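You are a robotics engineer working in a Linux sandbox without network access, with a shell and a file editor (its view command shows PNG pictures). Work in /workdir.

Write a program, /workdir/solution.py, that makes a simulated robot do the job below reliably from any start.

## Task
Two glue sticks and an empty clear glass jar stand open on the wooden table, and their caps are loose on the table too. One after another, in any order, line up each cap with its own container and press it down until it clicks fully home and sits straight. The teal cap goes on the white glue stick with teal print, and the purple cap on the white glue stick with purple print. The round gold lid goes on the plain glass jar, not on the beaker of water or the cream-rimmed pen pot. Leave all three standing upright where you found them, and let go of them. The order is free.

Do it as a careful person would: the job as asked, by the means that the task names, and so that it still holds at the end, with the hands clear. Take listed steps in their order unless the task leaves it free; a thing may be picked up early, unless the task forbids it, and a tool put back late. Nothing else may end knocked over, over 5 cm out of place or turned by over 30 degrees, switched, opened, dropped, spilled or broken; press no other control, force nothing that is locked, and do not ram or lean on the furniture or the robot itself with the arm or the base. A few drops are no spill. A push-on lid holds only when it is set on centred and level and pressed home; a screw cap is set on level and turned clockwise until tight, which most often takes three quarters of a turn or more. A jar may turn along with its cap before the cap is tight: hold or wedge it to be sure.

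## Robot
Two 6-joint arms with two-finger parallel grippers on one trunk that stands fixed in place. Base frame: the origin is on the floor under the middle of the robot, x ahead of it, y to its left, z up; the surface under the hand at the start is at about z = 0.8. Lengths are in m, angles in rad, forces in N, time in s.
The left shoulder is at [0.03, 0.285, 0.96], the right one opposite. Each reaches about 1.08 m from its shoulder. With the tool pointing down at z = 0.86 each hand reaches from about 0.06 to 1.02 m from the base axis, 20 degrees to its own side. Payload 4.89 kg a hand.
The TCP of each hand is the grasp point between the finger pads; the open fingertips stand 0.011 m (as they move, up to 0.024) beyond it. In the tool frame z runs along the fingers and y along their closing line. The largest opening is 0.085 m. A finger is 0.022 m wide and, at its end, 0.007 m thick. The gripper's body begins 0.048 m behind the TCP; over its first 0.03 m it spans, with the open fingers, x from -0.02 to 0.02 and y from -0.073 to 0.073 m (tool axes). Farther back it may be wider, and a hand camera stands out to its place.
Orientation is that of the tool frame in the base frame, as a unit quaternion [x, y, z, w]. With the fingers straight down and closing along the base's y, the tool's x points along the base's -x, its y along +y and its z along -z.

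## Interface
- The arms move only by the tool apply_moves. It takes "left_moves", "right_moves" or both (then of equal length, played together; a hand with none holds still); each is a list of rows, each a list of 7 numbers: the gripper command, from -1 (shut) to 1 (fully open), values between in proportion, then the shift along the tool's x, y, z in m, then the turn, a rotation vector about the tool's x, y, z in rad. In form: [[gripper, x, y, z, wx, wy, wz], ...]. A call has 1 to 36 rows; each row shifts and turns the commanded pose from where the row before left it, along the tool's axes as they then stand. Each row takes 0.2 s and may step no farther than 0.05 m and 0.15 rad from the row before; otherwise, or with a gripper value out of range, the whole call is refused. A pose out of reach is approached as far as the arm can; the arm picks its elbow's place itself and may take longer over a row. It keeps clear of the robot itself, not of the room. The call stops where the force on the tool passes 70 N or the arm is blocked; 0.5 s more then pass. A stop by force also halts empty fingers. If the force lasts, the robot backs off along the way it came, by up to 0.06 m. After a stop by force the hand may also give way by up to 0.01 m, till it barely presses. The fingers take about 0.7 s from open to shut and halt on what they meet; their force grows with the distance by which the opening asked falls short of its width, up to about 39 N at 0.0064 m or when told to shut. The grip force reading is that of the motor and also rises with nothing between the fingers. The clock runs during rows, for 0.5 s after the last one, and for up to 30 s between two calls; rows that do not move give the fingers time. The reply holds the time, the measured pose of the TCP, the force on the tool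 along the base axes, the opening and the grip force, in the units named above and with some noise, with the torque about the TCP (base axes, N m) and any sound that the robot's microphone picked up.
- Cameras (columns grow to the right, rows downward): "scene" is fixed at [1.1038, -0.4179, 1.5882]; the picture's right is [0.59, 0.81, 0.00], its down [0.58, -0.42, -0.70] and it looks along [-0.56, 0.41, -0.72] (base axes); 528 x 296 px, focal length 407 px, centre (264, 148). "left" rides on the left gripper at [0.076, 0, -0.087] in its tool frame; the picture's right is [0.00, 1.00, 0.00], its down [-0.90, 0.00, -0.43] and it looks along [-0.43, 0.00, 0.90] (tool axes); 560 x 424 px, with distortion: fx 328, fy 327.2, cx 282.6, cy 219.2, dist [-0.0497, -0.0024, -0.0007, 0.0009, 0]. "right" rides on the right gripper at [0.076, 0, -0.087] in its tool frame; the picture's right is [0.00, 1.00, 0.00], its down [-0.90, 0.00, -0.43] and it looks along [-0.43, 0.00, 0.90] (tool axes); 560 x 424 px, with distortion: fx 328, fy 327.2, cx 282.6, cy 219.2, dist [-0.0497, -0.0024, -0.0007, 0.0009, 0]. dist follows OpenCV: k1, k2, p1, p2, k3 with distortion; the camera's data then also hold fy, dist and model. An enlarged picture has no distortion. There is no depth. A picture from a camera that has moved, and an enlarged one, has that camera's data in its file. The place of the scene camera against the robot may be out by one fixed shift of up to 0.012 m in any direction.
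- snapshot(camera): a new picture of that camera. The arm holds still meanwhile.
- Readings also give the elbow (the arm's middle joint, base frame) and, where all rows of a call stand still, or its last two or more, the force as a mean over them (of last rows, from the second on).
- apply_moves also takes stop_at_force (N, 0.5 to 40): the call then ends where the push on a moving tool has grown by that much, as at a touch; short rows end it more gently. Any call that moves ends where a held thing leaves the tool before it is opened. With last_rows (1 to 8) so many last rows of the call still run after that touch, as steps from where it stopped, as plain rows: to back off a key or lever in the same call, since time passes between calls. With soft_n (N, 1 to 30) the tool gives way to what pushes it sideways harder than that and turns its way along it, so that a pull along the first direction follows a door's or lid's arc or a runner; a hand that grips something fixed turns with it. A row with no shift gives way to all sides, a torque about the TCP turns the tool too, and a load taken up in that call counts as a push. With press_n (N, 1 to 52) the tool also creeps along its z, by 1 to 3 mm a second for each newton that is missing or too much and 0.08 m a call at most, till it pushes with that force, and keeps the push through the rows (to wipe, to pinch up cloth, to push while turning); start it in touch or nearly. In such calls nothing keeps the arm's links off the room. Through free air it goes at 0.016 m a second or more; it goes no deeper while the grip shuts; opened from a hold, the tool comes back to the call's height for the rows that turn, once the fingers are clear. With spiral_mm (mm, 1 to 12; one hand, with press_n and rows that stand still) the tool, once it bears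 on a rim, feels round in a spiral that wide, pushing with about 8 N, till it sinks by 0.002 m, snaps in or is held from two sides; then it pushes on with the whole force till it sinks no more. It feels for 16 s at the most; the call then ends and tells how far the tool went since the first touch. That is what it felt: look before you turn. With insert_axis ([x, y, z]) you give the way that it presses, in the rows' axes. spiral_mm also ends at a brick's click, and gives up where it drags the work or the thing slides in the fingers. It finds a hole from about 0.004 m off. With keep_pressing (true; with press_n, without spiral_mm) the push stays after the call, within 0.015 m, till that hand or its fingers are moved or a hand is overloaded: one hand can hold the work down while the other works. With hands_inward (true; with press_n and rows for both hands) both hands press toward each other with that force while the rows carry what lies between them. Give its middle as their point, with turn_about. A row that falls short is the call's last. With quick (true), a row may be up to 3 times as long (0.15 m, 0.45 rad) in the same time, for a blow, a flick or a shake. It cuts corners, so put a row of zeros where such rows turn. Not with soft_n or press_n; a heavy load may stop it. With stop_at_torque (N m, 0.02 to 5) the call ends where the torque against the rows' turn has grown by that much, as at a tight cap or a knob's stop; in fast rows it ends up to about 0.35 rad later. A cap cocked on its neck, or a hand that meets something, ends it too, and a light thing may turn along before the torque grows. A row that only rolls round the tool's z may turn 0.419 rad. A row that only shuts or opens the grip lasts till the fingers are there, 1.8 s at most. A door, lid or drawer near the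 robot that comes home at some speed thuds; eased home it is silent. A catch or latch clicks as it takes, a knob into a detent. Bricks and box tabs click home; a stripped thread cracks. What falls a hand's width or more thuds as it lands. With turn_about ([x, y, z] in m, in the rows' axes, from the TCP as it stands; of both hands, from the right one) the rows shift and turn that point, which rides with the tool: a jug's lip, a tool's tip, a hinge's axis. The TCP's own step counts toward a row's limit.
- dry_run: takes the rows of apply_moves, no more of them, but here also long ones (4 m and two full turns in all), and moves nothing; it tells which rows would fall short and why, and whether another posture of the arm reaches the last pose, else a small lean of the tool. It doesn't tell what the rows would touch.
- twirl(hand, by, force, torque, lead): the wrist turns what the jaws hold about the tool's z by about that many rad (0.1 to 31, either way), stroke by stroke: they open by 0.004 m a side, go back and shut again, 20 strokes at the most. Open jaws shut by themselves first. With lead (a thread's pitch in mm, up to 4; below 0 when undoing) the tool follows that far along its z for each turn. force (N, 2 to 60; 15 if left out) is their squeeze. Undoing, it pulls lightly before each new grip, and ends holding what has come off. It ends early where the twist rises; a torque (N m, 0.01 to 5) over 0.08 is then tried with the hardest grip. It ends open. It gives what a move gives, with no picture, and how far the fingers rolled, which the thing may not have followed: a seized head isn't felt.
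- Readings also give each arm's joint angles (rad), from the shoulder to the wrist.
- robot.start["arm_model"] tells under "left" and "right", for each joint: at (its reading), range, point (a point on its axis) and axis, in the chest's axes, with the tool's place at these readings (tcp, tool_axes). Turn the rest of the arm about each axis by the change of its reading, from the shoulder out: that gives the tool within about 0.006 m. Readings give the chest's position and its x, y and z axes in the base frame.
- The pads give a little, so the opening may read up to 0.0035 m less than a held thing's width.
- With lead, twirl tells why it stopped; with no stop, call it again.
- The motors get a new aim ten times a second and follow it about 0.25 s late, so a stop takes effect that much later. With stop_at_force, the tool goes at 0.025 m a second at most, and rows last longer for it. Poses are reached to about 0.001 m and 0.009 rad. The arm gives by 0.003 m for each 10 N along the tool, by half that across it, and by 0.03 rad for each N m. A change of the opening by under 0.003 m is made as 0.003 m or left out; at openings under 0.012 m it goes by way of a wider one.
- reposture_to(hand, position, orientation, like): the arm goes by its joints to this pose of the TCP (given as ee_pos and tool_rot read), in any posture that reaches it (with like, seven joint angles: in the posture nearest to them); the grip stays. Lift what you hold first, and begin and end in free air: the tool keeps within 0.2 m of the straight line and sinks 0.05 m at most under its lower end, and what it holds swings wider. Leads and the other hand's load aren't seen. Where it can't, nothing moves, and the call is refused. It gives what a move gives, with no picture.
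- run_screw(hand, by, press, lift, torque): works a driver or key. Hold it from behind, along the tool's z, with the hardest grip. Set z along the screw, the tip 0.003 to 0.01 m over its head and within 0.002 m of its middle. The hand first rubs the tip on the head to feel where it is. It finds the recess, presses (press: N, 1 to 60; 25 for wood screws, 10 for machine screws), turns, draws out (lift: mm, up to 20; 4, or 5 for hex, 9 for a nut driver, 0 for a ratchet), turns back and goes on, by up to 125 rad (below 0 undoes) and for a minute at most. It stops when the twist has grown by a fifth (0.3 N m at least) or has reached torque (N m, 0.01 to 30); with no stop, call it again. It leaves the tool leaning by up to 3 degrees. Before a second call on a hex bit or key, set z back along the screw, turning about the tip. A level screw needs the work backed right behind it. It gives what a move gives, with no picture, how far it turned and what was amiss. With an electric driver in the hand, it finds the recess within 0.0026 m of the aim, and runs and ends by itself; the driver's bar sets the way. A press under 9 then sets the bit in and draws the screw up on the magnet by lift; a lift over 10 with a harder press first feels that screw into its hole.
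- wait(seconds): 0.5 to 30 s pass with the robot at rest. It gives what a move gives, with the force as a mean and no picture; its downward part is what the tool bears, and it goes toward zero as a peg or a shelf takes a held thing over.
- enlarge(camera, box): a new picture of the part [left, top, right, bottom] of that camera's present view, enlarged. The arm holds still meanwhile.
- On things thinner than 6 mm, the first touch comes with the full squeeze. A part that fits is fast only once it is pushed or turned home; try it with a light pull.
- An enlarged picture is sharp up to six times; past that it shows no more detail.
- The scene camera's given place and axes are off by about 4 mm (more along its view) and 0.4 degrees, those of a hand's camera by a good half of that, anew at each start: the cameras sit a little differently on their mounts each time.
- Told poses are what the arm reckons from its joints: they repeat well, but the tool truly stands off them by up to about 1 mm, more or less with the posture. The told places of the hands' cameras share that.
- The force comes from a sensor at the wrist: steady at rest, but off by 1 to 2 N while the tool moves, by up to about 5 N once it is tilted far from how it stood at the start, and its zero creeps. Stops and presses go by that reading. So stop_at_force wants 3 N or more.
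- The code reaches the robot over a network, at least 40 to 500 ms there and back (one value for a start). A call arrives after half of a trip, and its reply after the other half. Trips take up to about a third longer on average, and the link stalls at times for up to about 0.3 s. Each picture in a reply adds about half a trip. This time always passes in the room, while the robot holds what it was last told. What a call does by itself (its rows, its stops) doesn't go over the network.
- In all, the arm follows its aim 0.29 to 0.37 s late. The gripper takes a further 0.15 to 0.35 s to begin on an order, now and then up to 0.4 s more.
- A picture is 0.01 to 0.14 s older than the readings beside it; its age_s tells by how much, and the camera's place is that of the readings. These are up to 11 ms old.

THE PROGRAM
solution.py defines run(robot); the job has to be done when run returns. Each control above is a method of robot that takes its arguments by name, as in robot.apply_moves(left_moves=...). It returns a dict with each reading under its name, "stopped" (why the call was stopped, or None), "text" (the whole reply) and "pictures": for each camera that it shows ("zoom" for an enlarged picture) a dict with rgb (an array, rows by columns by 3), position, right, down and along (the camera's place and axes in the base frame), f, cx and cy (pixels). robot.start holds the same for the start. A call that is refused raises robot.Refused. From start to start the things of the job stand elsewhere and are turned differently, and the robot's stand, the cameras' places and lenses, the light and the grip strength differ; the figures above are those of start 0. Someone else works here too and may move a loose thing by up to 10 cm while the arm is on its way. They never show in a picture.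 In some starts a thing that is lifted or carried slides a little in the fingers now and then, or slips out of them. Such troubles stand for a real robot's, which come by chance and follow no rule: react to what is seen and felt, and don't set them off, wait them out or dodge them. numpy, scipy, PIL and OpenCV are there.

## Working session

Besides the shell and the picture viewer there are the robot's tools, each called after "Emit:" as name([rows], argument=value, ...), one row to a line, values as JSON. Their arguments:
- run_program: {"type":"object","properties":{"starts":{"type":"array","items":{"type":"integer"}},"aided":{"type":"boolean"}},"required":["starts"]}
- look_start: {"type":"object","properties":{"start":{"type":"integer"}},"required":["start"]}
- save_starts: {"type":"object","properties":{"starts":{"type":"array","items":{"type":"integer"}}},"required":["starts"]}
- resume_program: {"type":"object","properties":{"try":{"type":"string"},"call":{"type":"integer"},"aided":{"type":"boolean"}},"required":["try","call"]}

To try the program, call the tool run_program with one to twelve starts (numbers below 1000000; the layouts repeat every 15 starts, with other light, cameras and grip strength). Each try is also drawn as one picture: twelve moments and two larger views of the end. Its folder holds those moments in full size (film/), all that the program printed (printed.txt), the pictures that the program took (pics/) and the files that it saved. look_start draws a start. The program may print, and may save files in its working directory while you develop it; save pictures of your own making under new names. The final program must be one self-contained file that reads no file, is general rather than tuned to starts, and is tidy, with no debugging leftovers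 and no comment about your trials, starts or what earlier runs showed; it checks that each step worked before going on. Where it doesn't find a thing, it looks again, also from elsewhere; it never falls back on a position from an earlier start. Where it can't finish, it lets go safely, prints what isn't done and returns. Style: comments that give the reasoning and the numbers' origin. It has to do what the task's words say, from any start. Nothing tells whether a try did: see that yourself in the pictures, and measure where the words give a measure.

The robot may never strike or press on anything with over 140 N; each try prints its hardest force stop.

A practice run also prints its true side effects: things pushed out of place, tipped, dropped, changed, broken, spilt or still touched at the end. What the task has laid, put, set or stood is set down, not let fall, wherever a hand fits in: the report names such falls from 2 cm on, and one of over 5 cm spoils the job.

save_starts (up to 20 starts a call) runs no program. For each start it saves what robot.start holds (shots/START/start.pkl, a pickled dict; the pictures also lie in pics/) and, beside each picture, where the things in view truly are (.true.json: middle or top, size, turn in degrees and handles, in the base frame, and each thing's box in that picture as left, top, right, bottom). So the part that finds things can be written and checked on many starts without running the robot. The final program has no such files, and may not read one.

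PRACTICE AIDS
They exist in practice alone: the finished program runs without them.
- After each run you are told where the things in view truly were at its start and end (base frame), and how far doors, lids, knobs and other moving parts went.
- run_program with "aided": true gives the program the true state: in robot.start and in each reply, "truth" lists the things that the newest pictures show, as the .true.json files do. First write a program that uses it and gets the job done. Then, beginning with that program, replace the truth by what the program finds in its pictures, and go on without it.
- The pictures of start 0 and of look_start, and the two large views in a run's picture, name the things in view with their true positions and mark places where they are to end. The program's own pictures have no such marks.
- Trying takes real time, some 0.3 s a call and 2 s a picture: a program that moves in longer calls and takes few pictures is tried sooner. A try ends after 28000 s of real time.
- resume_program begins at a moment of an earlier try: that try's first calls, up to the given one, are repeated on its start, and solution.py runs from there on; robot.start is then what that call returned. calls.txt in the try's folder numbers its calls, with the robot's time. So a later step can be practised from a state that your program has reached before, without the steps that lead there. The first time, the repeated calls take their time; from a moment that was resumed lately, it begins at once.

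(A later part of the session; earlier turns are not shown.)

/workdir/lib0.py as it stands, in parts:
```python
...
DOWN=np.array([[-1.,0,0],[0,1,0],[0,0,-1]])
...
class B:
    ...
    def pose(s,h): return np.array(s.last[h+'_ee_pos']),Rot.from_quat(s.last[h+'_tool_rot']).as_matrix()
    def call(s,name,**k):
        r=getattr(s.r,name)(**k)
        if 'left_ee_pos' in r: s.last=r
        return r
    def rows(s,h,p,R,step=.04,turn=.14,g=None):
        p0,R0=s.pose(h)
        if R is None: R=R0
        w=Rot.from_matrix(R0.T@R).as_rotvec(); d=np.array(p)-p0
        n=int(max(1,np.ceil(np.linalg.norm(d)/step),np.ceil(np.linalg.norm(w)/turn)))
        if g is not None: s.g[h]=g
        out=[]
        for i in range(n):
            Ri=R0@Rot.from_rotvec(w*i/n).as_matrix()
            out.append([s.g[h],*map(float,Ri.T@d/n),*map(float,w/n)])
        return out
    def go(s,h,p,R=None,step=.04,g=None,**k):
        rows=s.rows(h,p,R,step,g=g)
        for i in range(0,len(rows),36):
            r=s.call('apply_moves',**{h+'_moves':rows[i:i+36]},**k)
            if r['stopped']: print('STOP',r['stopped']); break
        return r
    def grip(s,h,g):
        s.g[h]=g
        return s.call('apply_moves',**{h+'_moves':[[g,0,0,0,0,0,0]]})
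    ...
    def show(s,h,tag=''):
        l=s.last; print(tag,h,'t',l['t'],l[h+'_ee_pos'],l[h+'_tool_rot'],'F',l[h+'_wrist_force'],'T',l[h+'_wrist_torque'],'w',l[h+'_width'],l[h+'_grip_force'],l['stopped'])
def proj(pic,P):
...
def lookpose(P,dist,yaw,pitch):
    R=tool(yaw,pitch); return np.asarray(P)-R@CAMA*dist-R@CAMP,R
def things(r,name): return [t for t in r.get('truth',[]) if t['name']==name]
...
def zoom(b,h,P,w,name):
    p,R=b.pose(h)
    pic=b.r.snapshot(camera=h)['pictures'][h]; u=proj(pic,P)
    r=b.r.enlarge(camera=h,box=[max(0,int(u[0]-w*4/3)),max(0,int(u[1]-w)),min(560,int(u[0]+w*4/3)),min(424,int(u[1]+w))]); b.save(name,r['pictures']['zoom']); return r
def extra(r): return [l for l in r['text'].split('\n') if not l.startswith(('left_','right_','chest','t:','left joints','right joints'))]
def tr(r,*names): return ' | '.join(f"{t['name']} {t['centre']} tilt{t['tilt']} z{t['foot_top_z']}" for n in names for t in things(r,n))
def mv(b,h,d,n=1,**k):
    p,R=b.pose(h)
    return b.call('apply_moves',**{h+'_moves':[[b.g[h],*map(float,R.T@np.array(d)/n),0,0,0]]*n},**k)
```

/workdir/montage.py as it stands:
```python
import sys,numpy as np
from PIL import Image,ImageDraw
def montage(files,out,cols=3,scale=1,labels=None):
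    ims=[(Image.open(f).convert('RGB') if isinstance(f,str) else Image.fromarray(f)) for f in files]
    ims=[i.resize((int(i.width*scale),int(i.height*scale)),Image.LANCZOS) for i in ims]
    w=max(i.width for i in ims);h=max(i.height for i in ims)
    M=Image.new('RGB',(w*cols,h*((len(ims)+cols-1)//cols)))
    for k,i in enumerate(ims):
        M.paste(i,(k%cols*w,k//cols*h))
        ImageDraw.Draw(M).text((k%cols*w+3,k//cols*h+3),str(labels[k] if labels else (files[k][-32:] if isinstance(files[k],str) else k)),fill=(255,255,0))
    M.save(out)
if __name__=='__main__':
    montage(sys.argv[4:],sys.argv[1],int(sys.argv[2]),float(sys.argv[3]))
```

View /workdir/v/a.png

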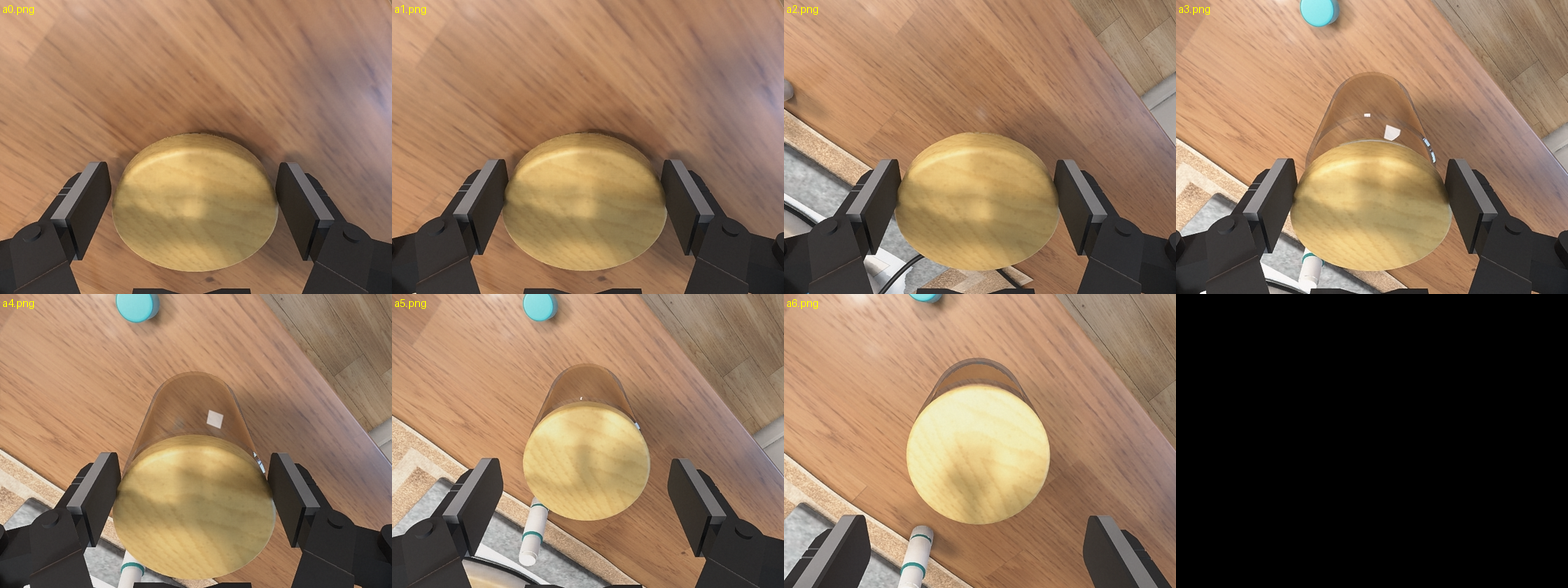

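```bash
cd /workdir; python3 - <<'E'
s=open('lib0.py').read()
s=s.replace("s.n=0;","s.n=0; s.cmd={h:(s.pose(h)[0],DOWN) for h in ('left','right')};")
s=s.replace("        p0,R0=s.pose(h)\n        if R is None","        p0,R0=s.cmd[h]\n        if np.linalg.norm(p0-s.pose(h)[0])>.002: p0=s.pose(h)[0]; print('resync',np.round((s.cmd[h][0]-p0)*1000,1))\n        if R is None")
s=s.replace("        return out\n","        s.cmd[h]=(np.array(p,float),R)\n        return out\n")
s=s.replace("print('STOP',r['stopped']); break","print('STOP',r['stopped'][:90]); break")
s=s.replace("l['stopped'])","bool(l['stopped']))")
s=s.replace("""    p,R=b.pose(h)
    return b.call('apply_moves'""","""    p,R=b.cmd[h]; b.cmd[h]=(p+d,R)
    return b.call('apply_moves'""")
open('lib0.py','w').write(s)
E
cat > e3.py <<'E'
def run(robot):
    b=B(robot); h='left'
    L=np.array(things(robot.start,'lid')[0]['centre']); L[2]=.825; J=np.array(things(robot.start,'button jar')[0]['centre']); J[2]=.904; off=np.array([-.028,0.001,0])
    b.go(h,L+off+[0,0,.15],DOWN)
    b.go(h,L+off+[0,0,.02],DOWN); b.show(h)
    r=b.go(h,L+off+[0,0,.001],DOWN,stop_at_force=5); b.show(h); print(tr(r,'lid'))
    r=b.go(h,L+[0,.001,.001],DOWN,step=.005); b.show(h,'slid'); r=zoom(b,h,L,190,'a0'); print(tr(r,'lid'))
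    r=b.grip(h,-1); b.show(h,'grip'); r=zoom(b,h,L,190,'a1'); print(tr(r,'lid'))
    b.go(h,L+[0,0.001,.13],DOWN); b.show(h,'lift');  r=zoom(b,h,L+[0,0,.13],190,'a2'); print(tr(r,'lid'))
    b.go(h,J+[0,0,.04],DOWN); b.show(h,'over');  r=zoom(b,h,J+[0,0,.04],190,'a3'); print(tr(r,'lid','button jar'))
    r=b.go(h,J+[0,0,.01],DOWN,stop_at_force=5); b.show(h,'down');  r=zoom(b,h,J+[0,0,.02],190,'a4'); print(tr(r,'lid','button jar'),extra(r))
    for F in (10,20,30,40):
        r=b.call('apply_moves',**{h+'_moves':[[-1,0,0,0,0,0,0]]*6},press_n=F); b.show(h,f'press{F}'); print(extra(r),tr(r,'lid','button jar'))
        if extra(r): break
    b.grip(h,1);b.show(h,'open'); b.go(h,b.pose(h)[0]+[0,0,.04],step=.01); r=zoom(b,h,J,190,'a5'); print(tr(r,'lid','button jar'))
    b.grip(h,-1); b.go(h,J+[0,0,.06],DOWN); r=b.go(h,J+[0,0,.02],DOWN,stop_at_force=5); b.show(h,'touch')
    for F in (30,50):
        r=b.call('apply_moves',**{h+'_moves':[[-1,0,0,0,0,0,0]]*6},press_n=F); b.show(h,f'press{F}'); print(extra(r),tr(r,'lid','button jar'))
    b.go(h,b.pose(h)[0]+[0,0,.08]);b.grip(h,1); r=zoom(b,h,J,150,'a6'); print(tr(r,'lid','button jar'))
E
cat lib0.py e3.py > solution.py
```

```text
(no output)
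```

Emit:
run_program(starts=[0], aided=true)

```text
start 0: the program ran to its end; ended at 49 s after 35 calls; force stops 0; side effects: none; picture: runs/007_start0/film.png
truly, at the start (base frame, m): glue stick middle [0.872, -0.08, 0.844], turned 48.0 degrees; glue stick middle [0.477, -0.325, 0.844], turned 10.0 degrees; button jar middle [0.719, -0.016, 0.852], turned 70.0 degrees; filling cup middle [0.513, -0.562, 0.847], turned 45.0 degrees; trigger middle [0.638, -0.648, 0.95], turned to -0.0 degrees (shut 0.0, open 17.0); wooden clapper middle [0.644, -0.523, 0.821], turned -42.0 degrees; glue stick cap middle [0.502, -0.177, 0.817], turned -135.0 degrees; glue stick cap middle [0.622, -0.056, 0.817], turned -135.0 degrees; silicone iron rest middle [0.764, -0.445, 0.803], turned -45.0 degrees; water sprayer middle [0.63, -0.666, 0.897], turned -115.0 degrees; lid middle [0.891, 0.127, 0.813], turned -135.0 degrees
truly, at the end (base frame, m): glue stick middle [0.872, -0.08, 0.844], turned 48.0 degrees; glue stick middle [0.477, -0.325, 0.844], turned 10.0 degrees; button jar middle [0.72, -0.016, 0.852], turned 70.0 degrees; lid middle [0.72, -0.016, 0.907], turned -134.0 degrees; glue stick cap middle [0.622, -0.056, 0.817], turned -135.0 degrees; filling cup middle [0.513, -0.562, 0.847], turned 45.0 degrees; trigger middle [0.638, -0.648, 0.95], turned to -0.0 degrees (shut 0.0, open 17.0); wooden clapper middle [0.644, -0.523, 0.821], turned -42.0 degrees; glue stick cap middle [0.502, -0.177, 0.817], turned -135.0 degrees; silicone iron rest middle [0.764, -0.445, 0.803], turned -45.0 degrees; water sprayer middle [0.63, -0.666, 0.897], turned -115.0 degrees; iron middle [1.074, -0.137, 0.88], turned -147.0 degrees
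truly, parts that move: trigger turns from 0 (shut) to 17 (open) degrees: -0 at the start, -0 to -0 on the way, -0 at the end
): the force on the tool changed by as much as was asked; the c
down left t 19.8 [0.7185, -0.0162, 0.9217] [-0.001, 1.0, 0.0, 0.0] F [-0.3, 0.3, -0.3] T [0.02, -0.05, -0.01] w 0.0848 38.6 True
lid [0.719, -0.016, 0.907] tilt0 z[0.894, 0.92] | button jar [0.719, -0.016, 0.852] tilt0 z[0.8, 0.904] ['1.04 times; it has an f, cx and cy of its own']
press10 left t 22.8 [0.7184, -0.0164, 0.9217] [-0.001, 1.0, 0.0, 0.002] F [-2.3, 1.3, 9.2] T [0.07, 0.07, 0.0] w 0.0848 38.9 False
[] lid [0.719, -0.016, 0.907] tilt0 z[0.894, 0.92] | button jar [0.719, -0.016, 0.852] tilt0 z[0.8, 0.904]
press20 left t 24.9 [0.7184, -0.0164, 0.9216] [-0.001, 1.0, 0.0, 0.003] F [-4.6, 2.5, 18.3] T [0.1, 0.03, 0.0] w 0.0848 38.8 False
[] lid [0.719, -0.017, 0.907] tilt0 z[0.894, 0.92] | button jar [0.719, -0.017, 0.852] tilt0 z[0.8, 0.904]
press30 left t 27.1 [0.7197, -0.0163, 0.9147] [0.0, 1.0, 0.0, 0.005] F [-1.3, 2.9, 27.3] T [0.11, 0.07, 0.0] w 0.0848 39.0 False
[] lid [0.719, -0.017, 0.907] tilt0 z[0.894, 0.92] | button jar [0.719, -0.017, 0.852] tilt0 z[0.8, 0.904]
press40 left t 29.2 [0.7197, -0.0164, 0.9145] [-0.001, 1.0, 0.001, 0.008] F [-3.2, 3.5, 38.2] T [0.44, 0.09, -0.07] w 0.0848 38.7 False
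[] lid [0.719, -0.017, 0.907] tilt0 z[0.894, 0.92] | button jar [0.719, -0.017, 0.852] tilt0 z[0.8, 0.904]
open left t 32.0 [0.7202, -0.0167, 0.9146] [-0.001, 1.0, 0.003, 0.008] F [0.1, 0.2, 0.9] T [-0.01, 0.03, 0.01] w 0.0852 0.1 False
lid [0.719, -0.017, 0.908] tilt0 z[0.896, 0.921] | button jar [0.719, -0.017, 0.852] tilt0 z[0.8, 0.904]
resync [ 0.6  1.5 10.5]
STOP stopped in row 1 (left hand): the held thing left the tool; the commanded pose is now the 
resync [-0.4 -1.1  4.3]
STOP stopped in row 1 (left hand): the force on the tool changed by as much as was asked; the c
touch left t 40.1 [0.7188, -0.0154, 0.944] [-0.001, 1.0, 0.0, 0.003] F [0.1, 0.0, 1.3] T [0.04, 0.02, 0.0] w 0.0 28.6 True
press30 left t 42.2 [0.7188, -0.0155, 0.9438] [-0.001, 1.0, -0.002, 0.003] F [-3.3, 2.1, 29.9] T [0.12, 0.32, -0.01] w 0.0 28.5 False
[] lid [0.72, -0.016, 0.907] tilt0 z[0.894, 0.92] | button jar [0.72, -0.016, 0.852] tilt0 z[0.8, 0.904]
press50 left t 44.4 [0.719, -0.0156, 0.9437] [0.0, 1.0, -0.003, 0.005] F [-7.2, 2.2, 50.2] T [0.13, 0.5, 0.0] w 0.0 29.0 False
[] lid [0.72, -0.016, 0.907] tilt0 z[0.894, 0.92] | button jar [0.72, -0.016, 0.852] tilt0 z[0.8, 0.904]
resync [  0.   -0.4 -19.7]
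lid [0.72, -0.016, 0.907] tilt0 z[0.894, 0.92] | button jar [0.72, -0.016, 0.852] tilt0 z[0.8, 0.904]
```

```bash
cd /workdir; D=$(ls -d runs/* | tail -1); head -24 $D/printed.txt | cut -c1-230 ; cd $D; python3 ../../montage.py ../../v/a.png 4 .7 a?.png
```

```text
 left t 4.4 [0.8629, 0.1278, 0.8453] [-0.001, 1.0, 0.0, 0.0] F [0.4, 0.4, 1.0] T [-0.06, 0.06, 0.02] w 0.0852 0.0 False
 left t 6.1 [0.8626, 0.1278, 0.8262] [-0.001, 1.0, 0.0, 0.0] F [0.0, 0.1, 0.9] T [-0.03, -0.01, 0.01] w 0.0852 0.0 False
lid [0.891, 0.127, 0.813] tilt0 z[0.8, 0.825]
slid left t 8.3 [0.8908, 0.1281, 0.8263] [-0.001, 1.0, 0.0, 0.0] F [-1.0, 0.3, 0.5] T [-0.05, -0.15, 0.01] w 0.0852 0.0 False
lid [0.891, 0.128, 0.813] tilt0 z[0.8, 0.825]
grip left t 11.3 [0.891, 0.1279, 0.8269] [-0.001, 1.0, 0.0, 0.0] F [-1.7, 0.9, 3.1] T [-0.07, -0.17, 0.02] w 0.0848 39.0 False
lid [0.891, 0.128, 0.813] tilt0 z[0.8, 0.825]
lift left t 13.9 [0.8901, 0.1275, 0.9554] [-0.001, 1.0, 0.0, 0.0] F [0.3, 0.5, 0.2] T [-0.09, 0.05, -0.01] w 0.0848 38.4 False
lid [0.891, 0.127, 0.94] tilt0 z[0.928, 0.953]
over left t 16.9 [0.7185, -0.0164, 0.9445] [-0.001, 1.0, 0.0, 0.001] F [-0.2, -0.1, 0.7] T [0.02, -0.02, 0.01] w 0.0848 39.4 False
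lid [0.719, -0.016, 0.93] tilt0 z[0.917, 0.943] | button jar [0.719, -0.016, 0.852] tilt0 z[0.8, 0.904]
STOP stopped in row 1 (left hand): the force on the tool changed by as much as was asked; the c
down left t 19.8 [0.7185, -0.0162, 0.9217] [-0.001, 1.0, 0.0, 0.0] F [-0.3, 0.3, -0.3] T [0.02, -0.05, -0.01] w 0.0848 38.6 True
lid [0.719, -0.016, 0.907] tilt0 z[0.894, 0.92] | button jar [0.719, -0.016, 0.852] tilt0 z[0.8, 0.904] ['1.04 times; it has an f, cx and cy of its own']
press10 left t 22.8 [0.7184, -0.0164, 0.9217] [-0.001, 1.0, 0.0, 0.002] F [-2.3, 1.3, 9.2] T [0.07, 0.07, 0.0] w 0.0848 38.9 False
[] lid [0.719, -0.016, 0.907] tilt0 z[0.894, 0.92] | button jar [0.719, -0.016, 0.852] tilt0 z[0.8, 0.904]
press20 left t 24.9 [0.7184, -0.0164, 0.9216] [-0.001, 1.0, 0.0, 0.003] F [-4.6, 2.5, 18.3] T [0.1, 0.03, 0.0] w 0.0848 38.8 False
[] lid [0.719, -0.017, 0.907] tilt0 z[0.894, 0.92] | button jar [0.719, -0.017, 0.852] tilt0 z[0.8, 0.904]
press30 left t 27.1 [0.7197, -0.0163, 0.9147] [0.0, 1.0, 0.0, 0.005] F [-1.3, 2.9, 27.3] T [0.11, 0.07, 0.0] w 0.0848 39.0 False
[] lid [0.719, -0.017, 0.907] tilt0 z[0.894, 0.92] | button jar [0.719, -0.017, 0.852] tilt0 z[0.8, 0.904]
press40 left t 29.2 [0.7197, -0.0164, 0.9145] [-0.001, 1.0, 0.001, 0.008] F [-3.2, 3.5, 38.2] T [0.44, 0.09, -0.07] w 0.0848 38.7 False
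[] lid [0.719, -0.017, 0.907] tilt0 z[0.894, 0.92] | button jar [0.719, -0.017, 0.852] tilt0 z[0.8, 0.904]
open left t 32.0 [0.7202, -0.0167, 0.9146] [-0.001, 1.0, 0.003, 0.008] F [0.1, 0.2, 0.9] T [-0.01, 0.03, 0.01] w 0.0852 0.1 False
lid [0.719, -0.017, 0.908] tilt0 z[0.896, 0.921] | button jar [0.719, -0.017, 0.852] tilt0 z[0.8, 0.904]
```

View /workdir/v/a.png

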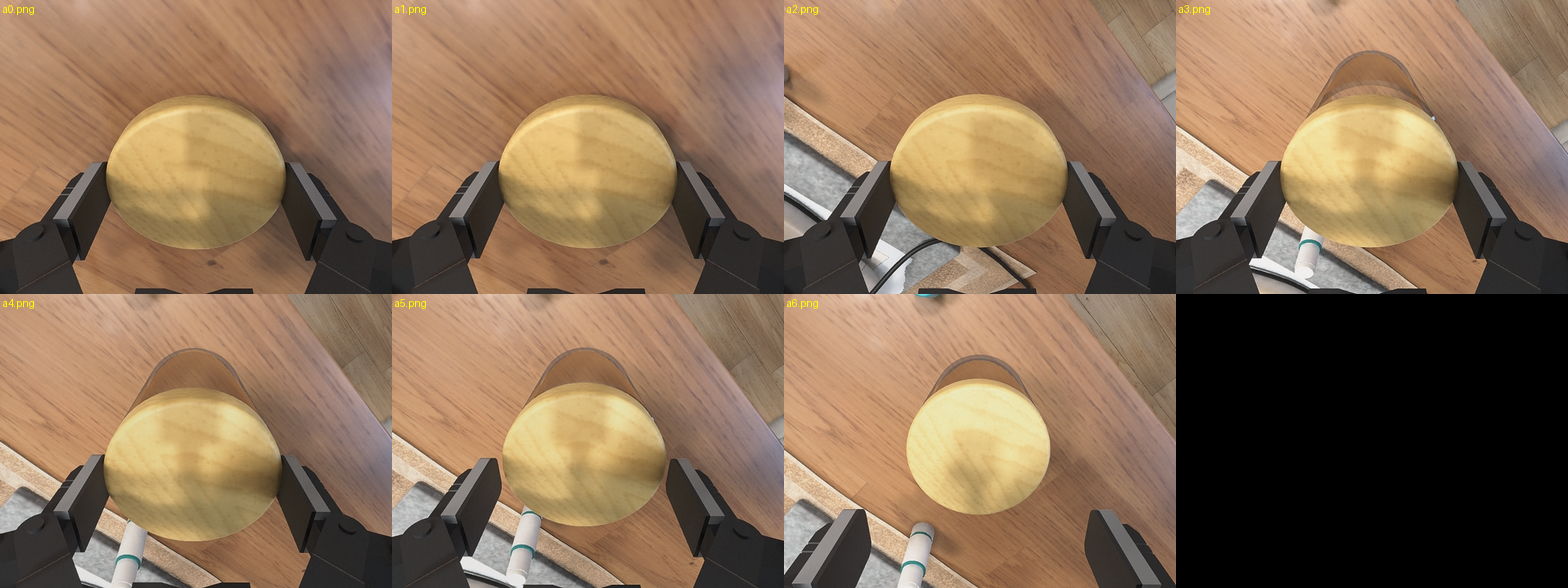

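```bash
cd /workdir; D=$(ls -d runs/* | tail -1); cut -c1-220 $D/calls.txt | sed -n 14,36p; ls $D
```

```text
14 17.2 s snapshot
15 17.6 s enlarge
16 19.8 s apply_moves
17 20.1 s snapshot
18 20.5 s enlarge
19 22.8 s apply_moves
20 24.9 s apply_moves
21 27.1 s apply_moves
22 29.2 s apply_moves
23 32.0 s apply_moves
24 34.0 s apply_moves
25 34.3 s snapshot
26 34.7 s enlarge
27 37.1 s apply_moves
28 38.1 s apply_moves
29 40.1 s apply_moves
30 42.2 s apply_moves
31 44.4 s apply_moves
32 46.1 s apply_moves
33 48.2 s apply_moves
34 48.5 s snapshot
35 48.9 s enlarge
a0.pkl
a0.png
a1.pkl
a1.png
a2.pkl
a2.png
a3.pkl
a3.png
a4.pkl
a4.png
a5.pkl
a5.png
a6.pkl
a6.png
calls.txt
film
film.png
pics
printed.txt
solution.py
```

```bash
cd /workdir; python3 - <<'E'
s=open('lib0.py').read()
s=s.replace("        if 'left_ee_pos' in r: s.last=r\n","        if 'left_ee_pos' in r: s.last=r\n        for l in r['text'].split('\\n'):\n            if 'heard' in l: print('   SOUND',l,r.get('heard'))\n")
open('lib0.py','w').write(s)
E
cat > e3.py <<'E'
def run(robot):
    b=B(robot); h='left'; b.g[h]=-1
    J=np.array([.719,-.016,.904])
    b.go(h,J+[0,0,.029],DOWN)
    for i in range(14):
        r=mv(b,h,np.array([0,0,-.001])); b.show(h,str(i)); print('    ',tr(r,'lid'))
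        if r[h+'_wrist_force'][2]>15: break
    b.go(h,b.pose(h)[0]+[0,0,.002]); b.show(h,'relax')
    b.grip(h,1);b.show(h,'open'); r=b.go(h,b.pose(h)[0]+[-.03,0,0],step=.005); b.show(h,'out'); print(tr(r,'lid','button jar'));r=b.go(h,b.pose(h)[0]+[0,0,.04],step=.01); r=zoom(b,h,J,190,'a5'); print(tr(r,'lid','button jar'))
    b.grip(h,-1); b.go(h,J+[0,0,.06],DOWN); r=b.go(h,J+[0,0,.02],DOWN,stop_at_force=5); b.show(h,'touch')
    for F in (30,50):
        r=b.call('apply_moves',**{h+'_moves':[[-1,0,0,0,0,0,0]]*6},press_n=F); b.show(h,f'press{F}'); print(extra(r),tr(r,'lid','button jar'))
    b.go(h,b.pose(h)[0]+[0,0,.08]);b.grip(h,1)
    p,R=lookpose(J,.2,0,.9); b.go(h,p+[0,0,.1],R); b.go(h,p,R); r=zoom(b,h,J,70,'a6'); print(tr(r,'lid','button jar'))
E
cat lib0.py e3.py > solution.py
```

```text
(no output)
```

Emit:
resume_program(try="007_start0", call=13, aided=true)

```text
start 0: the program ran to its end; ended at 61 s after 32 calls; force stops 0; side effects: none; picture: runs/008_start0/film.png
truly, at the start (base frame, m): glue stick middle [0.872, -0.08, 0.844], turned 48.0 degrees; glue stick middle [0.477, -0.325, 0.844], turned 10.0 degrees; button jar middle [0.719, -0.016, 0.852], turned 70.0 degrees; filling cup middle [0.513, -0.562, 0.847], turned 45.0 degrees; trigger middle [0.638, -0.648, 0.95], turned to -0.0 degrees (shut 0.0, open 17.0); wooden clapper middle [0.644, -0.523, 0.821], turned -42.0 degrees; glue stick cap middle [0.502, -0.177, 0.817], turned -135.0 degrees; glue stick cap middle [0.622, -0.056, 0.817], turned -135.0 degrees; silicone iron rest middle [0.764, -0.445, 0.803], turned -45.0 degrees; water sprayer middle [0.63, -0.666, 0.897], turned -115.0 degrees; lid middle [0.891, 0.127, 0.813], turned -135.0 degrees
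truly, at the end (base frame, m): glue stick middle [0.872, -0.08, 0.844], turned 48.0 degrees; glue stick middle [0.477, -0.325, 0.844], turned 10.0 degrees; button jar middle [0.719, -0.016, 0.852], turned 70.0 degrees; lid middle [0.719, -0.016, 0.907], turned -135.0 degrees; glue stick cap middle [0.622, -0.056, 0.817], turned -135.0 degrees; glue stick cap middle [0.502, -0.177, 0.817], turned -135.0 degrees; filling cup middle [0.513, -0.562, 0.847], turned 45.0 degrees; trigger middle [0.638, -0.648, 0.95], turned to -0.0 degrees (shut 0.0, open 17.0); wooden clapper middle [0.644, -0.523, 0.821], turned -42.0 degrees; silicone iron rest middle [0.764, -0.445, 0.803], turned -45.0 degrees; water sprayer middle [0.63, -0.666, 0.897], turned -115.0 degrees; filler flap middle [1.01, -0.178, 0.914], turned to 0.0 degrees (shut 0.0, open 125.0); spray button middle [1.02, -0.172, 0.943], slid to -0.0 (shut 0.0, open 0.005); steam dial middle [1.036, -0.161, 0.945], turned to 0.0 degrees (shut 0.0, open 120.0)
truly, parts that move: trigger turns from 0 (shut) to 17 (open) degrees: -0 at the start, -0 to -0 on the way, -0 at the end; filler flap turns from 0 (shut) to 125 (open) degrees: 0 at the start, 0 to 0 on the way, 0 at the end; spray button slides from 0 (shut) to 5 (open) mm: -0 at the start, -0 to -0 on the way, -0 at the end; steam dial turns from 0 (shut) to 120 (open) degrees: 0 at the start, 0 to 0 on the way, 0 at the end
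, -0.01, -0.01] w 0.0848 38.3 False
     lid [0.72, -0.016, 0.909] tilt0 z[0.896, 0.921]
9 left t 29.8 [0.7192, -0.0158, 0.9229] [-0.001, 1.0, 0.0, 0.0] F [-0.3, 0.1, 2.0] T [0.0, -0.04, 0.0] w 0.0848 39.1 False
     lid [0.72, -0.016, 0.908] tilt0 z[0.896, 0.921]
10 left t 30.9 [0.7191, -0.0158, 0.9229] [-0.001, 1.0, 0.0, 0.0] F [-0.2, 0.0, 3.2] T [0.01, -0.03, 0.01] w 0.0848 38.7 False
     lid [0.719, -0.016, 0.908] tilt0 z[0.895, 0.921]
11 left t 32.1 [0.7192, -0.0158, 0.9228] [-0.001, 1.0, 0.0, 0.001] F [-0.4, 0.0, 4.9] T [0.02, -0.04, 0.0] w 0.0848 39.1 False
     lid [0.72, -0.016, 0.908] tilt0 z[0.895, 0.921]
12 left t 33.3 [0.7192, -0.0159, 0.9228] [-0.001, 1.0, 0.0, 0.001] F [-0.7, 0.2, 6.8] T [0.01, -0.02, 0.0] w 0.0848 39.5 False
     lid [0.72, -0.016, 0.908] tilt0 z[0.895, 0.921]
13 left t 34.5 [0.7192, -0.016, 0.9227] [-0.001, 1.0, 0.0, 0.001] F [-1.2, 0.5, 8.4] T [0.01, -0.04, 0.0] w 0.0848 38.8 False
     lid [0.72, -0.016, 0.908] tilt0 z[0.895, 0.921]
resync [-0.2  0.  -3.7]
relax left t 35.6 [0.7192, -0.016, 0.9228] [-0.001, 1.0, 0.0, 0.001] F [-0.7, 0.4, 5.3] T [-0.01, -0.03, 0.0] w 0.0848 38.3 False
open left t 37.9 [0.7191, -0.016, 0.9229] [-0.001, 1.0, 0.0, 0.0] F [-0.2, 0.1, 0.6] T [-0.02, -0.03, 0.0] w 0.0852 0.2 False
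out left t 40.3 [0.6893, -0.0163, 0.9186] [-0.001, 1.0, 0.0, 0.0] F [-0.2, 0.1, 1.1] T [-0.02, -0.03, 0.0] w 0.0852 0.2 False
lid [0.719, -0.016, 0.908] tilt0 z[0.896, 0.921] | button jar [0.719, -0.016, 0.852] tilt0 z[0.8, 0.904]
resync [-0.2  0.3  4.3]
lid [0.719, -0.016, 0.908] tilt0 z[0.896, 0.921] | button jar [0.719, -0.016, 0.852] tilt0 z[0.8, 0.904]
   SOUND heard: snap snap
STOP stopped in row 1 (left hand): the force on the tool changed by as much as was asked; the c
touch left t 48.2 [0.7191, -0.016, 0.9445] [-0.001, 1.0, 0.0, 0.0] F [0.8, 0.4, 1.5] T [-0.06, 0.1, 0.0] w 0.0 31.4 True
press30 left t 50.4 [0.7191, -0.0161, 0.9437] [-0.001, 1.0, -0.001, 0.003] F [-4.1, 3.3, 30.3] T [0.02, 0.29, 0.0] w 0.0 28.7 False
[] lid [0.719, -0.016, 0.907] tilt0 z[0.894, 0.92] | button jar [0.719, -0.016, 0.852] tilt0 z[0.8, 0.904]
press50 left t 52.6 [0.7191, -0.0161, 0.9436] [-0.001, 1.0, -0.002, 0.004] F [-6.4, 4.9, 49.0] T [0.06, 0.46, 0.0] w 0.0 28.9 False
[] lid [0.719, -0.016, 0.907] tilt0 z[0.894, 0.92] | button jar [0.719, -0.016, 0.852] tilt0 z[0.8, 0.904]
resync [ -0.1   0.1 -19.6]
resync [ 0.2 -0.3 26. ]
lid [0.719, -0.016, 0.907] tilt0 z[0.894, 0.92] | button jar [0.719, -0.016, 0.852] tilt0 z[0.8, 0.904]
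```

```bash
cd /workdir; D=$(ls -d runs/* | tail -1); head -34 $D/printed.txt | cut -c1-230 ; cd $D; python3 ../../montage.py ../../v/a.png 2 1 a?.png
```

```text
0 left t 19.3 [0.7191, -0.0154, 0.9315] [-0.001, 1.0, 0.0, 0.0] F [-0.6, 0.0, 0.0] T [0.0, -0.06, 0.02] w 0.0848 38.7 False
     lid [0.72, -0.016, 0.917] tilt0 z[0.904, 0.93]
1 left t 20.5 [0.7199, -0.0159, 0.9304] [-0.001, 1.0, 0.0, 0.0] F [-0.7, -0.2, 0.3] T [0.03, -0.08, 0.01] w 0.0848 39.1 False
     lid [0.72, -0.016, 0.916] tilt0 z[0.903, 0.929]
2 left t 21.7 [0.7199, -0.016, 0.9293] [-0.001, 1.0, 0.0, 0.0] F [-0.4, 0.0, -0.4] T [0.0, -0.05, 0.01] w 0.0848 39.3 False
     lid [0.72, -0.016, 0.915] tilt0 z[0.902, 0.927]
3 left t 22.8 [0.7199, -0.0162, 0.9281] [-0.001, 1.0, 0.0, 0.0] F [-0.3, 0.5, -0.1] T [-0.09, -0.04, 0.01] w 0.0848 38.8 False
     lid [0.72, -0.016, 0.914] tilt0 z[0.901, 0.926]
4 left t 24.0 [0.7199, -0.0163, 0.9271] [-0.001, 1.0, 0.0, 0.0] F [0.0, 0.0, -0.1] T [0.0, 0.01, 0.01] w 0.0848 38.6 False
     lid [0.72, -0.016, 0.912] tilt0 z[0.9, 0.925]
5 left t 25.1 [0.7192, -0.0155, 0.9261] [-0.001, 1.0, 0.0, 0.0] F [-0.1, 0.3, -0.1] T [-0.05, 0.01, 0.0] w 0.0848 38.9 False
     lid [0.72, -0.016, 0.912] tilt0 z[0.899, 0.924]
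6 left t 26.4 [0.7192, -0.0158, 0.9251] [-0.001, 1.0, 0.0, 0.0] F [-0.3, 0.4, 0.1] T [-0.07, -0.03, 0.0] w 0.0848 38.3 False
     lid [0.72, -0.016, 0.91] tilt0 z[0.898, 0.923]
7 left t 27.5 [0.7191, -0.0158, 0.924] [-0.001, 1.0, 0.0, 0.0] F [-0.4, 0.0, 0.2] T [-0.02, 0.0, -0.01] w 0.0848 38.9 False
     lid [0.72, -0.016, 0.909] tilt0 z[0.897, 0.922]
8 left t 28.6 [0.7192, -0.0157, 0.9232] [-0.001, 1.0, 0.0, 0.0] F [-0.1, 0.5, 0.4] T [-0.09, -0.01, -0.01] w 0.0848 38.3 False
     lid [0.72, -0.016, 0.909] tilt0 z[0.896, 0.921]
9 left t 29.8 [0.7192, -0.0158, 0.9229] [-0.001, 1.0, 0.0, 0.0] F [-0.3, 0.1, 2.0] T [0.0, -0.04, 0.0] w 0.0848 39.1 False
     lid [0.72, -0.016, 0.908] tilt0 z[0.896, 0.921]
10 left t 30.9 [0.7191, -0.0158, 0.9229] [-0.001, 1.0, 0.0, 0.0] F [-0.2, 0.0, 3.2] T [0.01, -0.03, 0.01] w 0.0848 38.7 False
     lid [0.719, -0.016, 0.908] tilt0 z[0.895, 0.921]
11 left t 32.1 [0.7192, -0.0158, 0.9228] [-0.001, 1.0, 0.0, 0.001] F [-0.4, 0.0, 4.9] T [0.02, -0.04, 0.0] w 0.0848 39.1 False
     lid [0.72, -0.016, 0.908] tilt0 z[0.895, 0.921]
12 left t 33.3 [0.7192, -0.0159, 0.9228] [-0.001, 1.0, 0.0, 0.001] F [-0.7, 0.2, 6.8] T [0.01, -0.02, 0.0] w 0.0848 39.5 False
     lid [0.72, -0.016, 0.908] tilt0 z[0.895, 0.921]
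13 left t 34.5 [0.7192, -0.016, 0.9227] [-0.001, 1.0, 0.0, 0.001] F [-1.2, 0.5, 8.4] T [0.01, -0.04, 0.0] w 0.0848 38.8 False
     lid [0.72, -0.016, 0.908] tilt0 z[0.895, 0.921]
resync [-0.2  0.  -3.7]
relax left t 35.6 [0.7192, -0.016, 0.9228] [-0.001, 1.0, 0.0, 0.001] F [-0.7, 0.4, 5.3] T [-0.01, -0.03, 0.0] w 0.0848 38.3 False
open left t 37.9 [0.7191, -0.016, 0.9229] [-0.001, 1.0, 0.0, 0.0] F [-0.2, 0.1, 0.6] T [-0.02, -0.03, 0.0] w 0.0852 0.2 False
out left t 40.3 [0.6893, -0.0163, 0.9186] [-0.001, 1.0, 0.0, 0.0] F [-0.2, 0.1, 1.1] T [-0.02, -0.03, 0.0] w 0.0852 0.2 False
lid [0.719, -0.016, 0.908] tilt0 z[0.896, 0.921] | button jar [0.719, -0.016, 0.852] tilt0 z[0.8, 0.904]
resync [-0.2  0.3  4.3]
```

View /workdir/v/a.png

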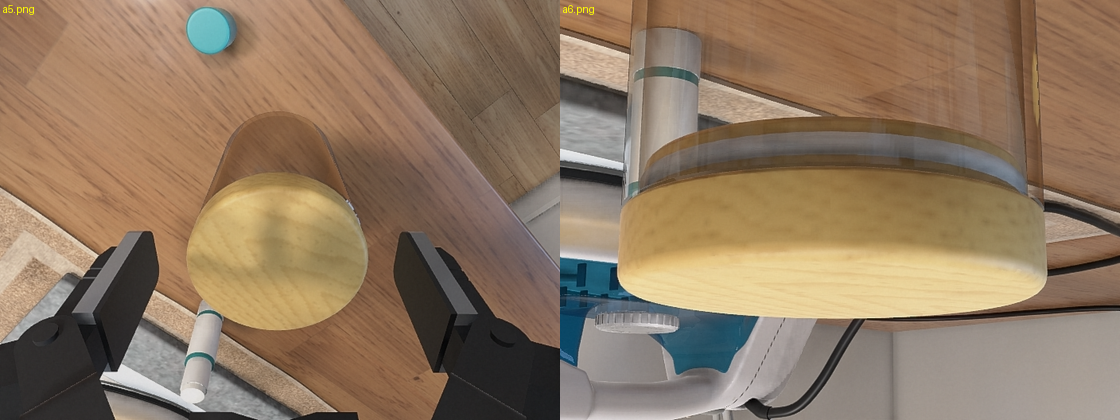

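```bash
cd /workdir; python3 - <<'E'
import json,pickle,numpy as np,cv2
for i in range(15):
    s=pickle.load(open(f'shots/{i}/start.pkl','rb')); p=s['pictures']['scene']
    T=json.load(open(f'shots/{i}/pics/000_scene.true.json'))['things']
    hsv=cv2.cvtColor(p['rgb'],cv2.COLOR_RGB2HSV)
    m=((hsv[...,0]>=17)&(hsv[...,0]<30)&(hsv[...,1]>95)).astype('u1'); m=cv2.morphologyEx(m,cv2.MORPH_OPEN,np.ones((13,13)))
    n,l,st,c=cv2.connectedComponentsWithStats(m); out=[]
    for k in range(1,n):
        d=p['along']+p['right']*(c[k,0]-p['cx'])/p['f']+p['down']*(c[k,1]-p['cy'])/p['f']; P=p['position']+d*(.82-p['position'][2])/d[2]
        out.append((P[:2].round(3).tolist(),int(st[k,4]),round(float(np.hypot(P[0]-.06,P[1]-.42)),3)))
    gs=[t['centre'][:2] for t in T if t['name'] in('glue stick','button jar')]
    print(i,out,[(round(float(np.hypot(x-.06,y-.42)),2),round(float(np.hypot(x-.06,y+.42)),2)) for x,y in gs],s['arm_model']['left']['point'][0],s['chest position'])
E
```

```text
0 [([0.893, 0.139], 724, 0.879)] [(0.95, 0.88), (0.85, 0.43), (0.79, 0.77)] [0.06, 0.42, 0.0] [0.0, 0.0002, 0.9599]
1 [([0.951, 0.196], 727, 0.919)] [(0.9, 0.68), (0.91, 0.52), (0.76, 0.88)] [0.06, 0.42, 0.0] [0.0001, -0.0002, 0.96]
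2 [([0.921, 0.168], 888, 0.897)] [(0.77, 0.68), (0.79, 0.61), (0.81, 0.86)] [0.06, 0.42, 0.0] [-0.0, -0.0001, 0.96]
3 [] [(0.9, 0.92), (0.84, 0.59), (0.73, 0.89)] [0.06, 0.42, 0.0] [-0.0, -0.0001, 0.96]
4 [([1.312, -0.511], 211, 1.56), ([0.924, 0.149], 223, 0.906)] [(0.79, 0.67), (0.88, 0.53), (0.77, 0.85)] [0.06, 0.42, 0.0] [0.0, 0.0, 0.9599]
5 [] [(0.7, 0.57), (0.82, 0.62), (0.86, 0.79)] [0.06, 0.42, 0.0] [-0.0, 0.0, 0.9601]
6 [([0.975, 0.205], 471, 0.94)] [(0.93, 0.91), (0.86, 0.57), (0.83, 0.94)] [0.06, 0.42, 0.0] [0.0001, -0.0, 0.96]
7 [] [(0.99, 0.95), (0.94, 0.55), (0.88, 0.93)] [0.06, 0.42, 0.0] [-0.0001, 0.0, 0.9599]
8 [([1.397, -0.443], 104, 1.591)] [(0.9, 0.71), (0.79, 0.38), (0.85, 0.9)] [0.06, 0.42, 0.0] [-0.0, 0.0002, 0.9602]
9 [([0.93, 0.08], 826, 0.934)] [(0.78, 0.82), (0.92, 0.54), (0.88, 0.73)] [0.06, 0.42, 0.0] [-0.0, -0.0001, 0.9601]
10 [([0.926, 0.158], 695, 0.905), ([1.33, -0.483], 272, 1.558)] [(0.72, 0.62), (0.82, 0.52), (0.84, 0.93)] [0.06, 0.42, 0.0] [0.0001, -0.0001, 0.9599]
11 [([0.876, 0.13], 791, 0.866)] [(0.9, 0.75), (0.7, 0.62), (0.83, 0.77)] [0.06, 0.42, 0.0] [0.0, 0.0, 0.96]
12 [([0.988, 0.16], 806, 0.964)] [(0.81, 0.83), (0.98, 0.88), (0.81, 0.9)] [0.06, 0.42, 0.0] [0.0001, 0.0001, 0.9601]
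13 [([0.885, 0.121], 926, 0.877)] [(0.79, 0.71), (0.89, 0.34), (0.87, 0.66)] [0.06, 0.42, 0.0] [-0.0002, 0.0, 0.96]
14 [([1.263, -0.51], 173, 1.521), ([0.859, 0.159], 768, 0.841)] [(0.63, 0.65), (0.88, 0.43), (0.8, 0.7)] [0.06, 0.42, 0.0] [0.0001, 0.0, 0.96]
```

```bash
cd /workdir; cat > core.py <<'E'
import pickle
import cv2
import numpy as np
from scipy.spatial.transform import Rotation

UP = np.array([0.0, 0.0, 1.0])
CAMERA_AT = np.array([0.076, 0.0, -0.087])
CAMERA_ALONG = np.array([-0.430, 0.0, 0.903])


def turn(vector):
    return cv2.Rodrigues(np.asarray(vector, float))[0]


def unit(v):
    return v / np.linalg.norm(v, axis=-1, keepdims=True)


class Pose:
    def __init__(self, p, yaw, lean=0.0):
        self.p, self.yaw, self.lean = np.array(p, float), yaw, lean
        self.R = turn([0, 0, yaw]) @ turn([0, -lean, 0]) @ np.diag([-1.0, 1.0, -1.0])

    def shifted(self, d):
        return Pose(self.p + d, self.yaw, self.lean)

    def toward(self, other, s):
        return Pose(self.p + s * (other.p - self.p), self.yaw + s * (other.yaw - self.yaw),
                    self.lean + s * (other.lean - self.lean))


def view_pose(target, distance, yaw, lean):
    R = Pose(target, yaw, lean).R
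    return Pose(target - R @ (CAMERA_AT + distance * CAMERA_ALONG), yaw, lean)


class Arm:
    def __init__(self, robot, name):
        self.robot, self.name = robot, name
        self.reading = start = robot.start
        self.model = {k: np.array(v, float) for k, v in start['arm_model'][name].items()}
        self.chest = np.array(start['chest position'])
        self.base = self.chest + self.model['point'][0]
        self.opening = 0.085
        R = Rotation.from_quat(self.read('tool_rot')).as_matrix()
        self.aim = Pose(self.read('ee_pos'), np.arctan2(-R[0, 1], R[1, 1]), np.arcsin(-R[2, 0]))
        self.home = self.aim

    def read(self, what):
        return np.array(self.reading[f'{self.name}_{what}'])

    def bearing(self, p):
        return np.arctan2(p[1] - self.base[1], p[0] - self.base[0])

    def reaches(self, pose):
        m = self.model
        q = m['at'].copy()
        for _ in range(25):
            R, t, axes, points = np.eye(3), np.zeros(3), [], []
            for axis, point, angle in zip(m['axis'], m['point'], q - m['at']):
                axes.append(R @ axis)
                points.append(R @ point + t)
                R = R @ turn(axis * angle)
                t = points[-1] - R @ point
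            tcp = R @ m['tcp'] + t
            spin = cv2.Rodrigues(pose.R @ (R @ m['tool_axes'].T).T)[0].ravel()
            error = np.r_[pose.p - self.chest - tcp, 0.3 * spin]
            if np.linalg.norm(error) < 5e-4:
                return True
            J = np.c_[np.cross(axes, tcp - np.array(points)), 0.3 * np.array(axes)].T
            step = J.T @ np.linalg.solve(J @ J.T + 1e-5 * np.eye(6), error)
            q += step / max(1.0, np.abs(step).max() / 0.5)
            q = np.clip(q, m['range'][:, 0] + 0.25 * (m['range'][:, 1] > 0), m['range'][:, 1] - 0.25 * (m['range'][:, 1] > 0))
        return False

    def send(self, rows, **options):
        self.reading = self.robot.apply_moves(**{self.name + '_moves': rows}, **options)
        if self.reading.get('heard'): print('HEARD', self.reading['heard'])
        return self.reading['stopped']

    def move(self, goal, step=0.04, **options):
        start = self.aim
        swing = abs(goal.yaw - start.yaw) + abs(goal.lean - start.lean)
        n = int(max(1, np.ceil(np.linalg.norm(goal.p - start.p) / step), np.ceil(swing / 0.14)))
        way = [start.toward(goal, i / n) for i in range(n + 1)]
        rows = [[self.opening / 0.0425 - 1, *(a.R.T @ (b.p - a.p)).tolist(), *cv2.Rodrigues(a.R.T @ b.R)[0].ravel().tolist()]
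                for a, b in zip(way, way[1:])]
        self.aim = goal
        for i in range(0, n, 36):
            if self.send(rows[i:i + 36], **options):
                self.aim = Pose(self.read('ee_pos'), goal.yaw, goal.lean)
                return False
        if np.linalg.norm(self.read('ee_pos') - goal.p) > .003: print('SHORT', self.name, goal.p.round(3), (self.read('ee_pos') - goal.p).round(4))
        return True

    def fingers(self, opening):
        self.opening = opening
        self.send([[opening / 0.0425 - 1, 0, 0, 0, 0, 0, 0]])

    def travel(self, goal, z=0.99):
        for pose in (self.aim.shifted(UP * max(0, z - self.aim.p[2])), goal.shifted(UP * max(0, z - goal.p[2])), goal):
            if np.linalg.norm(pose.p - self.aim.p) > 1e-4: self.move(pose)


class Picture:
    def __init__(self, data):
        self.rgb, self.f = data['rgb'], data['f']
        self.centre = np.array([data['cx'], data['cy']]) - 0.5
        self.eye = np.array(data['position'], float)
        self.axes = np.array([data['right'], data['down'], data['along']], float)
        if 'dist' in data:
            K = np.array([[self.f, 0, self.centre[0]], [0, data['fy'], self.centre[1]], [0, 0, 1]])
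            K2 = K.copy(); K2[1, 1] = self.f
            self.rgb = cv2.undistort(self.rgb, K, np.array(data['dist'], float), None, K2)

    def project(self, points):
        c = (points - self.eye) @ self.axes.T
        return self.centre + self.f * c[..., :2] / np.maximum(c[..., 2:], 1e-3)

    def at_height(self, pixels, z):
        d = (np.asarray(pixels, float) - self.centre) / self.f @ self.axes[:2] + self.axes[2]
        return self.eye + d * (z - self.eye[2]) / d[..., 2:]
E
cat > e4.py <<'E'
def run(robot):
    A={h:Arm(robot,h) for h in('left','right')}; T={}; DB=[]
    def note(r):
        for t in r.get('truth',[]):
            if 'size' in t: T[t['name'],tuple(t['centre'])]=t
    def keep(tag,r,cam,arm=None,**k):
        note(r); d=dict(r['pictures'][cam]); d['tag']=tag; d.update(k); d['truth']=r.get('truth')
        if arm: d.update(arm=arm.name,tcp=arm.read('ee_pos'),yaw=arm.aim.yaw,lean=arm.aim.lean,opening=arm.opening)
        DB.append(d); return d
    def zoom(arm,P,half,tag,**k):
        R=arm.aim.R; c=(np.array(P)-arm.read('ee_pos'))@R-CAMERA_AT; c=np.array([c[1],c@[-.903,0,-.43],c@CAMERA_ALONG])
        u=np.array([282.6,219.2])+328*c[:2]/c[2]; w=np.array([4/3,1])*max(35,328*half/c[2]); w=np.minimum(w,[279,209]); u=np.clip(u,w,[560,424]-w)
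        keep(tag,robot.enlarge(camera=arm.name,box=[int(x) for x in(*(u-w),*(u+w))]),'zoom',arm,**k)
    for c in('scene','left','right'): keep('start_'+c,robot.start,c)
    for h,pts in(('right',[(.35,-.35),(.45,-.12),(.62,-.28)]),('left',[(.55,0.),(.72,-.08),(.75,.17)])):
        a=A[h]
        for x,y in pts:
            g=Pose([x,y,1.1],0,0)
            if not a.reaches(g): print('no reach',h,x,y); continue
            a.travel(g); keep('survey',robot.snapshot(camera=h),h,a)
        a.travel(Pose([.4,.5 if h=='left' else -.5,1.15],0,0))
    keep('scene',robot.snapshot(camera='scene'),'scene')
    for i in range(2):
        for j in range(2): keep('tile',robot.enlarge(camera='scene',box=[i*228,j*128,i*228+300,j*128+168]),'zoom')
    print(sorted(T))
    todo=[t for t in T.values() if t['name'] in('glue stick','glue stick cap','lid','button jar')]
    if not any(t['name']=='lid' for t in todo):
        c=max((t for t in todo if t['name']=='glue stick cap'),key=lambda t:t['centre'][0]); todo.append(dict(name='lid',centre=list(np.array(c['centre'])+[.269,.184,0]),size=[.085,.085,.025]))
    for h in('right','left'):
        a=A[h]
        for t in sorted(todo,key=lambda t:t['centre'][0]):
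            P=np.array(t['centre']); big=t['size'][0]>.05
            if (h=='left')!=(big or P[1]>-.03): continue
            for k,(dy,lean,dist) in enumerate(((-.7,0,.27),(.7,.1,.23))):
                for l in(lean,lean+.15,lean+.3,lean+.45):
                    g=view_pose(P,dist,a.bearing(P)+dy,l)
                    if a.reaches(g) and a.reaches(g.shifted(UP*max(0,.99-g.p[2]))): break
                else: print('no view',t); continue
                a.travel(g)
                if k==0: keep('near',robot.snapshot(camera=h),h,a,name=t['name'],P=P)
                zoom(a,P,.085 if t['name']=='button jar' else .06 if big else .05 if t['name']=='glue stick' else .035,'close',name=t['name'],P=P)
        a.travel(Pose([.4,.5 if h=='left' else -.5,1.15],0,0))
    pickle.dump((DB,list(T.values())),open('db.pkl','wb'))
E
cat core.py e4.py > solution.py; python3 - <<'E'
exec(open('/workdir/core.py').read())
import time
class R: start=pickle.load(open('/workdir/shots/0/start.pkl','rb'))
a=Arm(R,'left'); print(a.aim.yaw,a.aim.lean)
t=time.time()
for z in(.83,.93,1.0):
  for lean in(0,.2,.35,.5):
    print(z,lean,[max(r for r in np.arange(.8,1.15,.01) if r<.81 or a.reaches(Pose([.06+r*np.cos(-.3),.42+r*np.sin(-.3),z],-.3+dy,lean))).round(2) for dy in(0,-.7,.7,1.5)])
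print(time.time()-t)
E
```

```text
0.0019999993333337336 0.0
0.83 0 [np.float64(0.91), np.float64(0.91), np.float64(0.91), np.float64(0.91)]
0.83 0.2 [np.float64(0.96), np.float64(0.94), np.float64(0.94), np.float64(0.91)]
0.83 0.35 [np.float64(0.99), np.float64(0.97), np.float64(0.97), np.float64(0.91)]
0.83 0.5 [np.float64(1.02), np.float64(0.99), np.float64(0.99), np.float64(0.91)]
0.93 0 [np.float64(0.89), np.float64(0.89), np.float64(0.89), np.float64(0.89)]
0.93 0.2 [np.float64(0.94), np.float64(0.93), np.float64(0.93), np.float64(0.89)]
0.93 0.35 [np.float64(0.97), np.float64(0.95), np.float64(0.95), np.float64(0.89)]
0.93 0.5 [np.float64(1.01), np.float64(0.98), np.float64(0.98), np.float64(0.89)]
1.0 0 [np.float64(0.86), np.float64(0.86), np.float64(0.86), np.float64(0.86)]
1.0 0.2 [np.float64(0.92), np.float64(0.91), np.float64(0.91), np.float64(0.87)]
1.0 0.35 [np.float64(0.96), np.float64(0.94), np.float64(0.94), np.float64(0.87)]
1.0 0.5 [np.float64(0.99), np.float64(0.96), np.float64(0.96), np.float64(0.88)]
4.622622489929199
```

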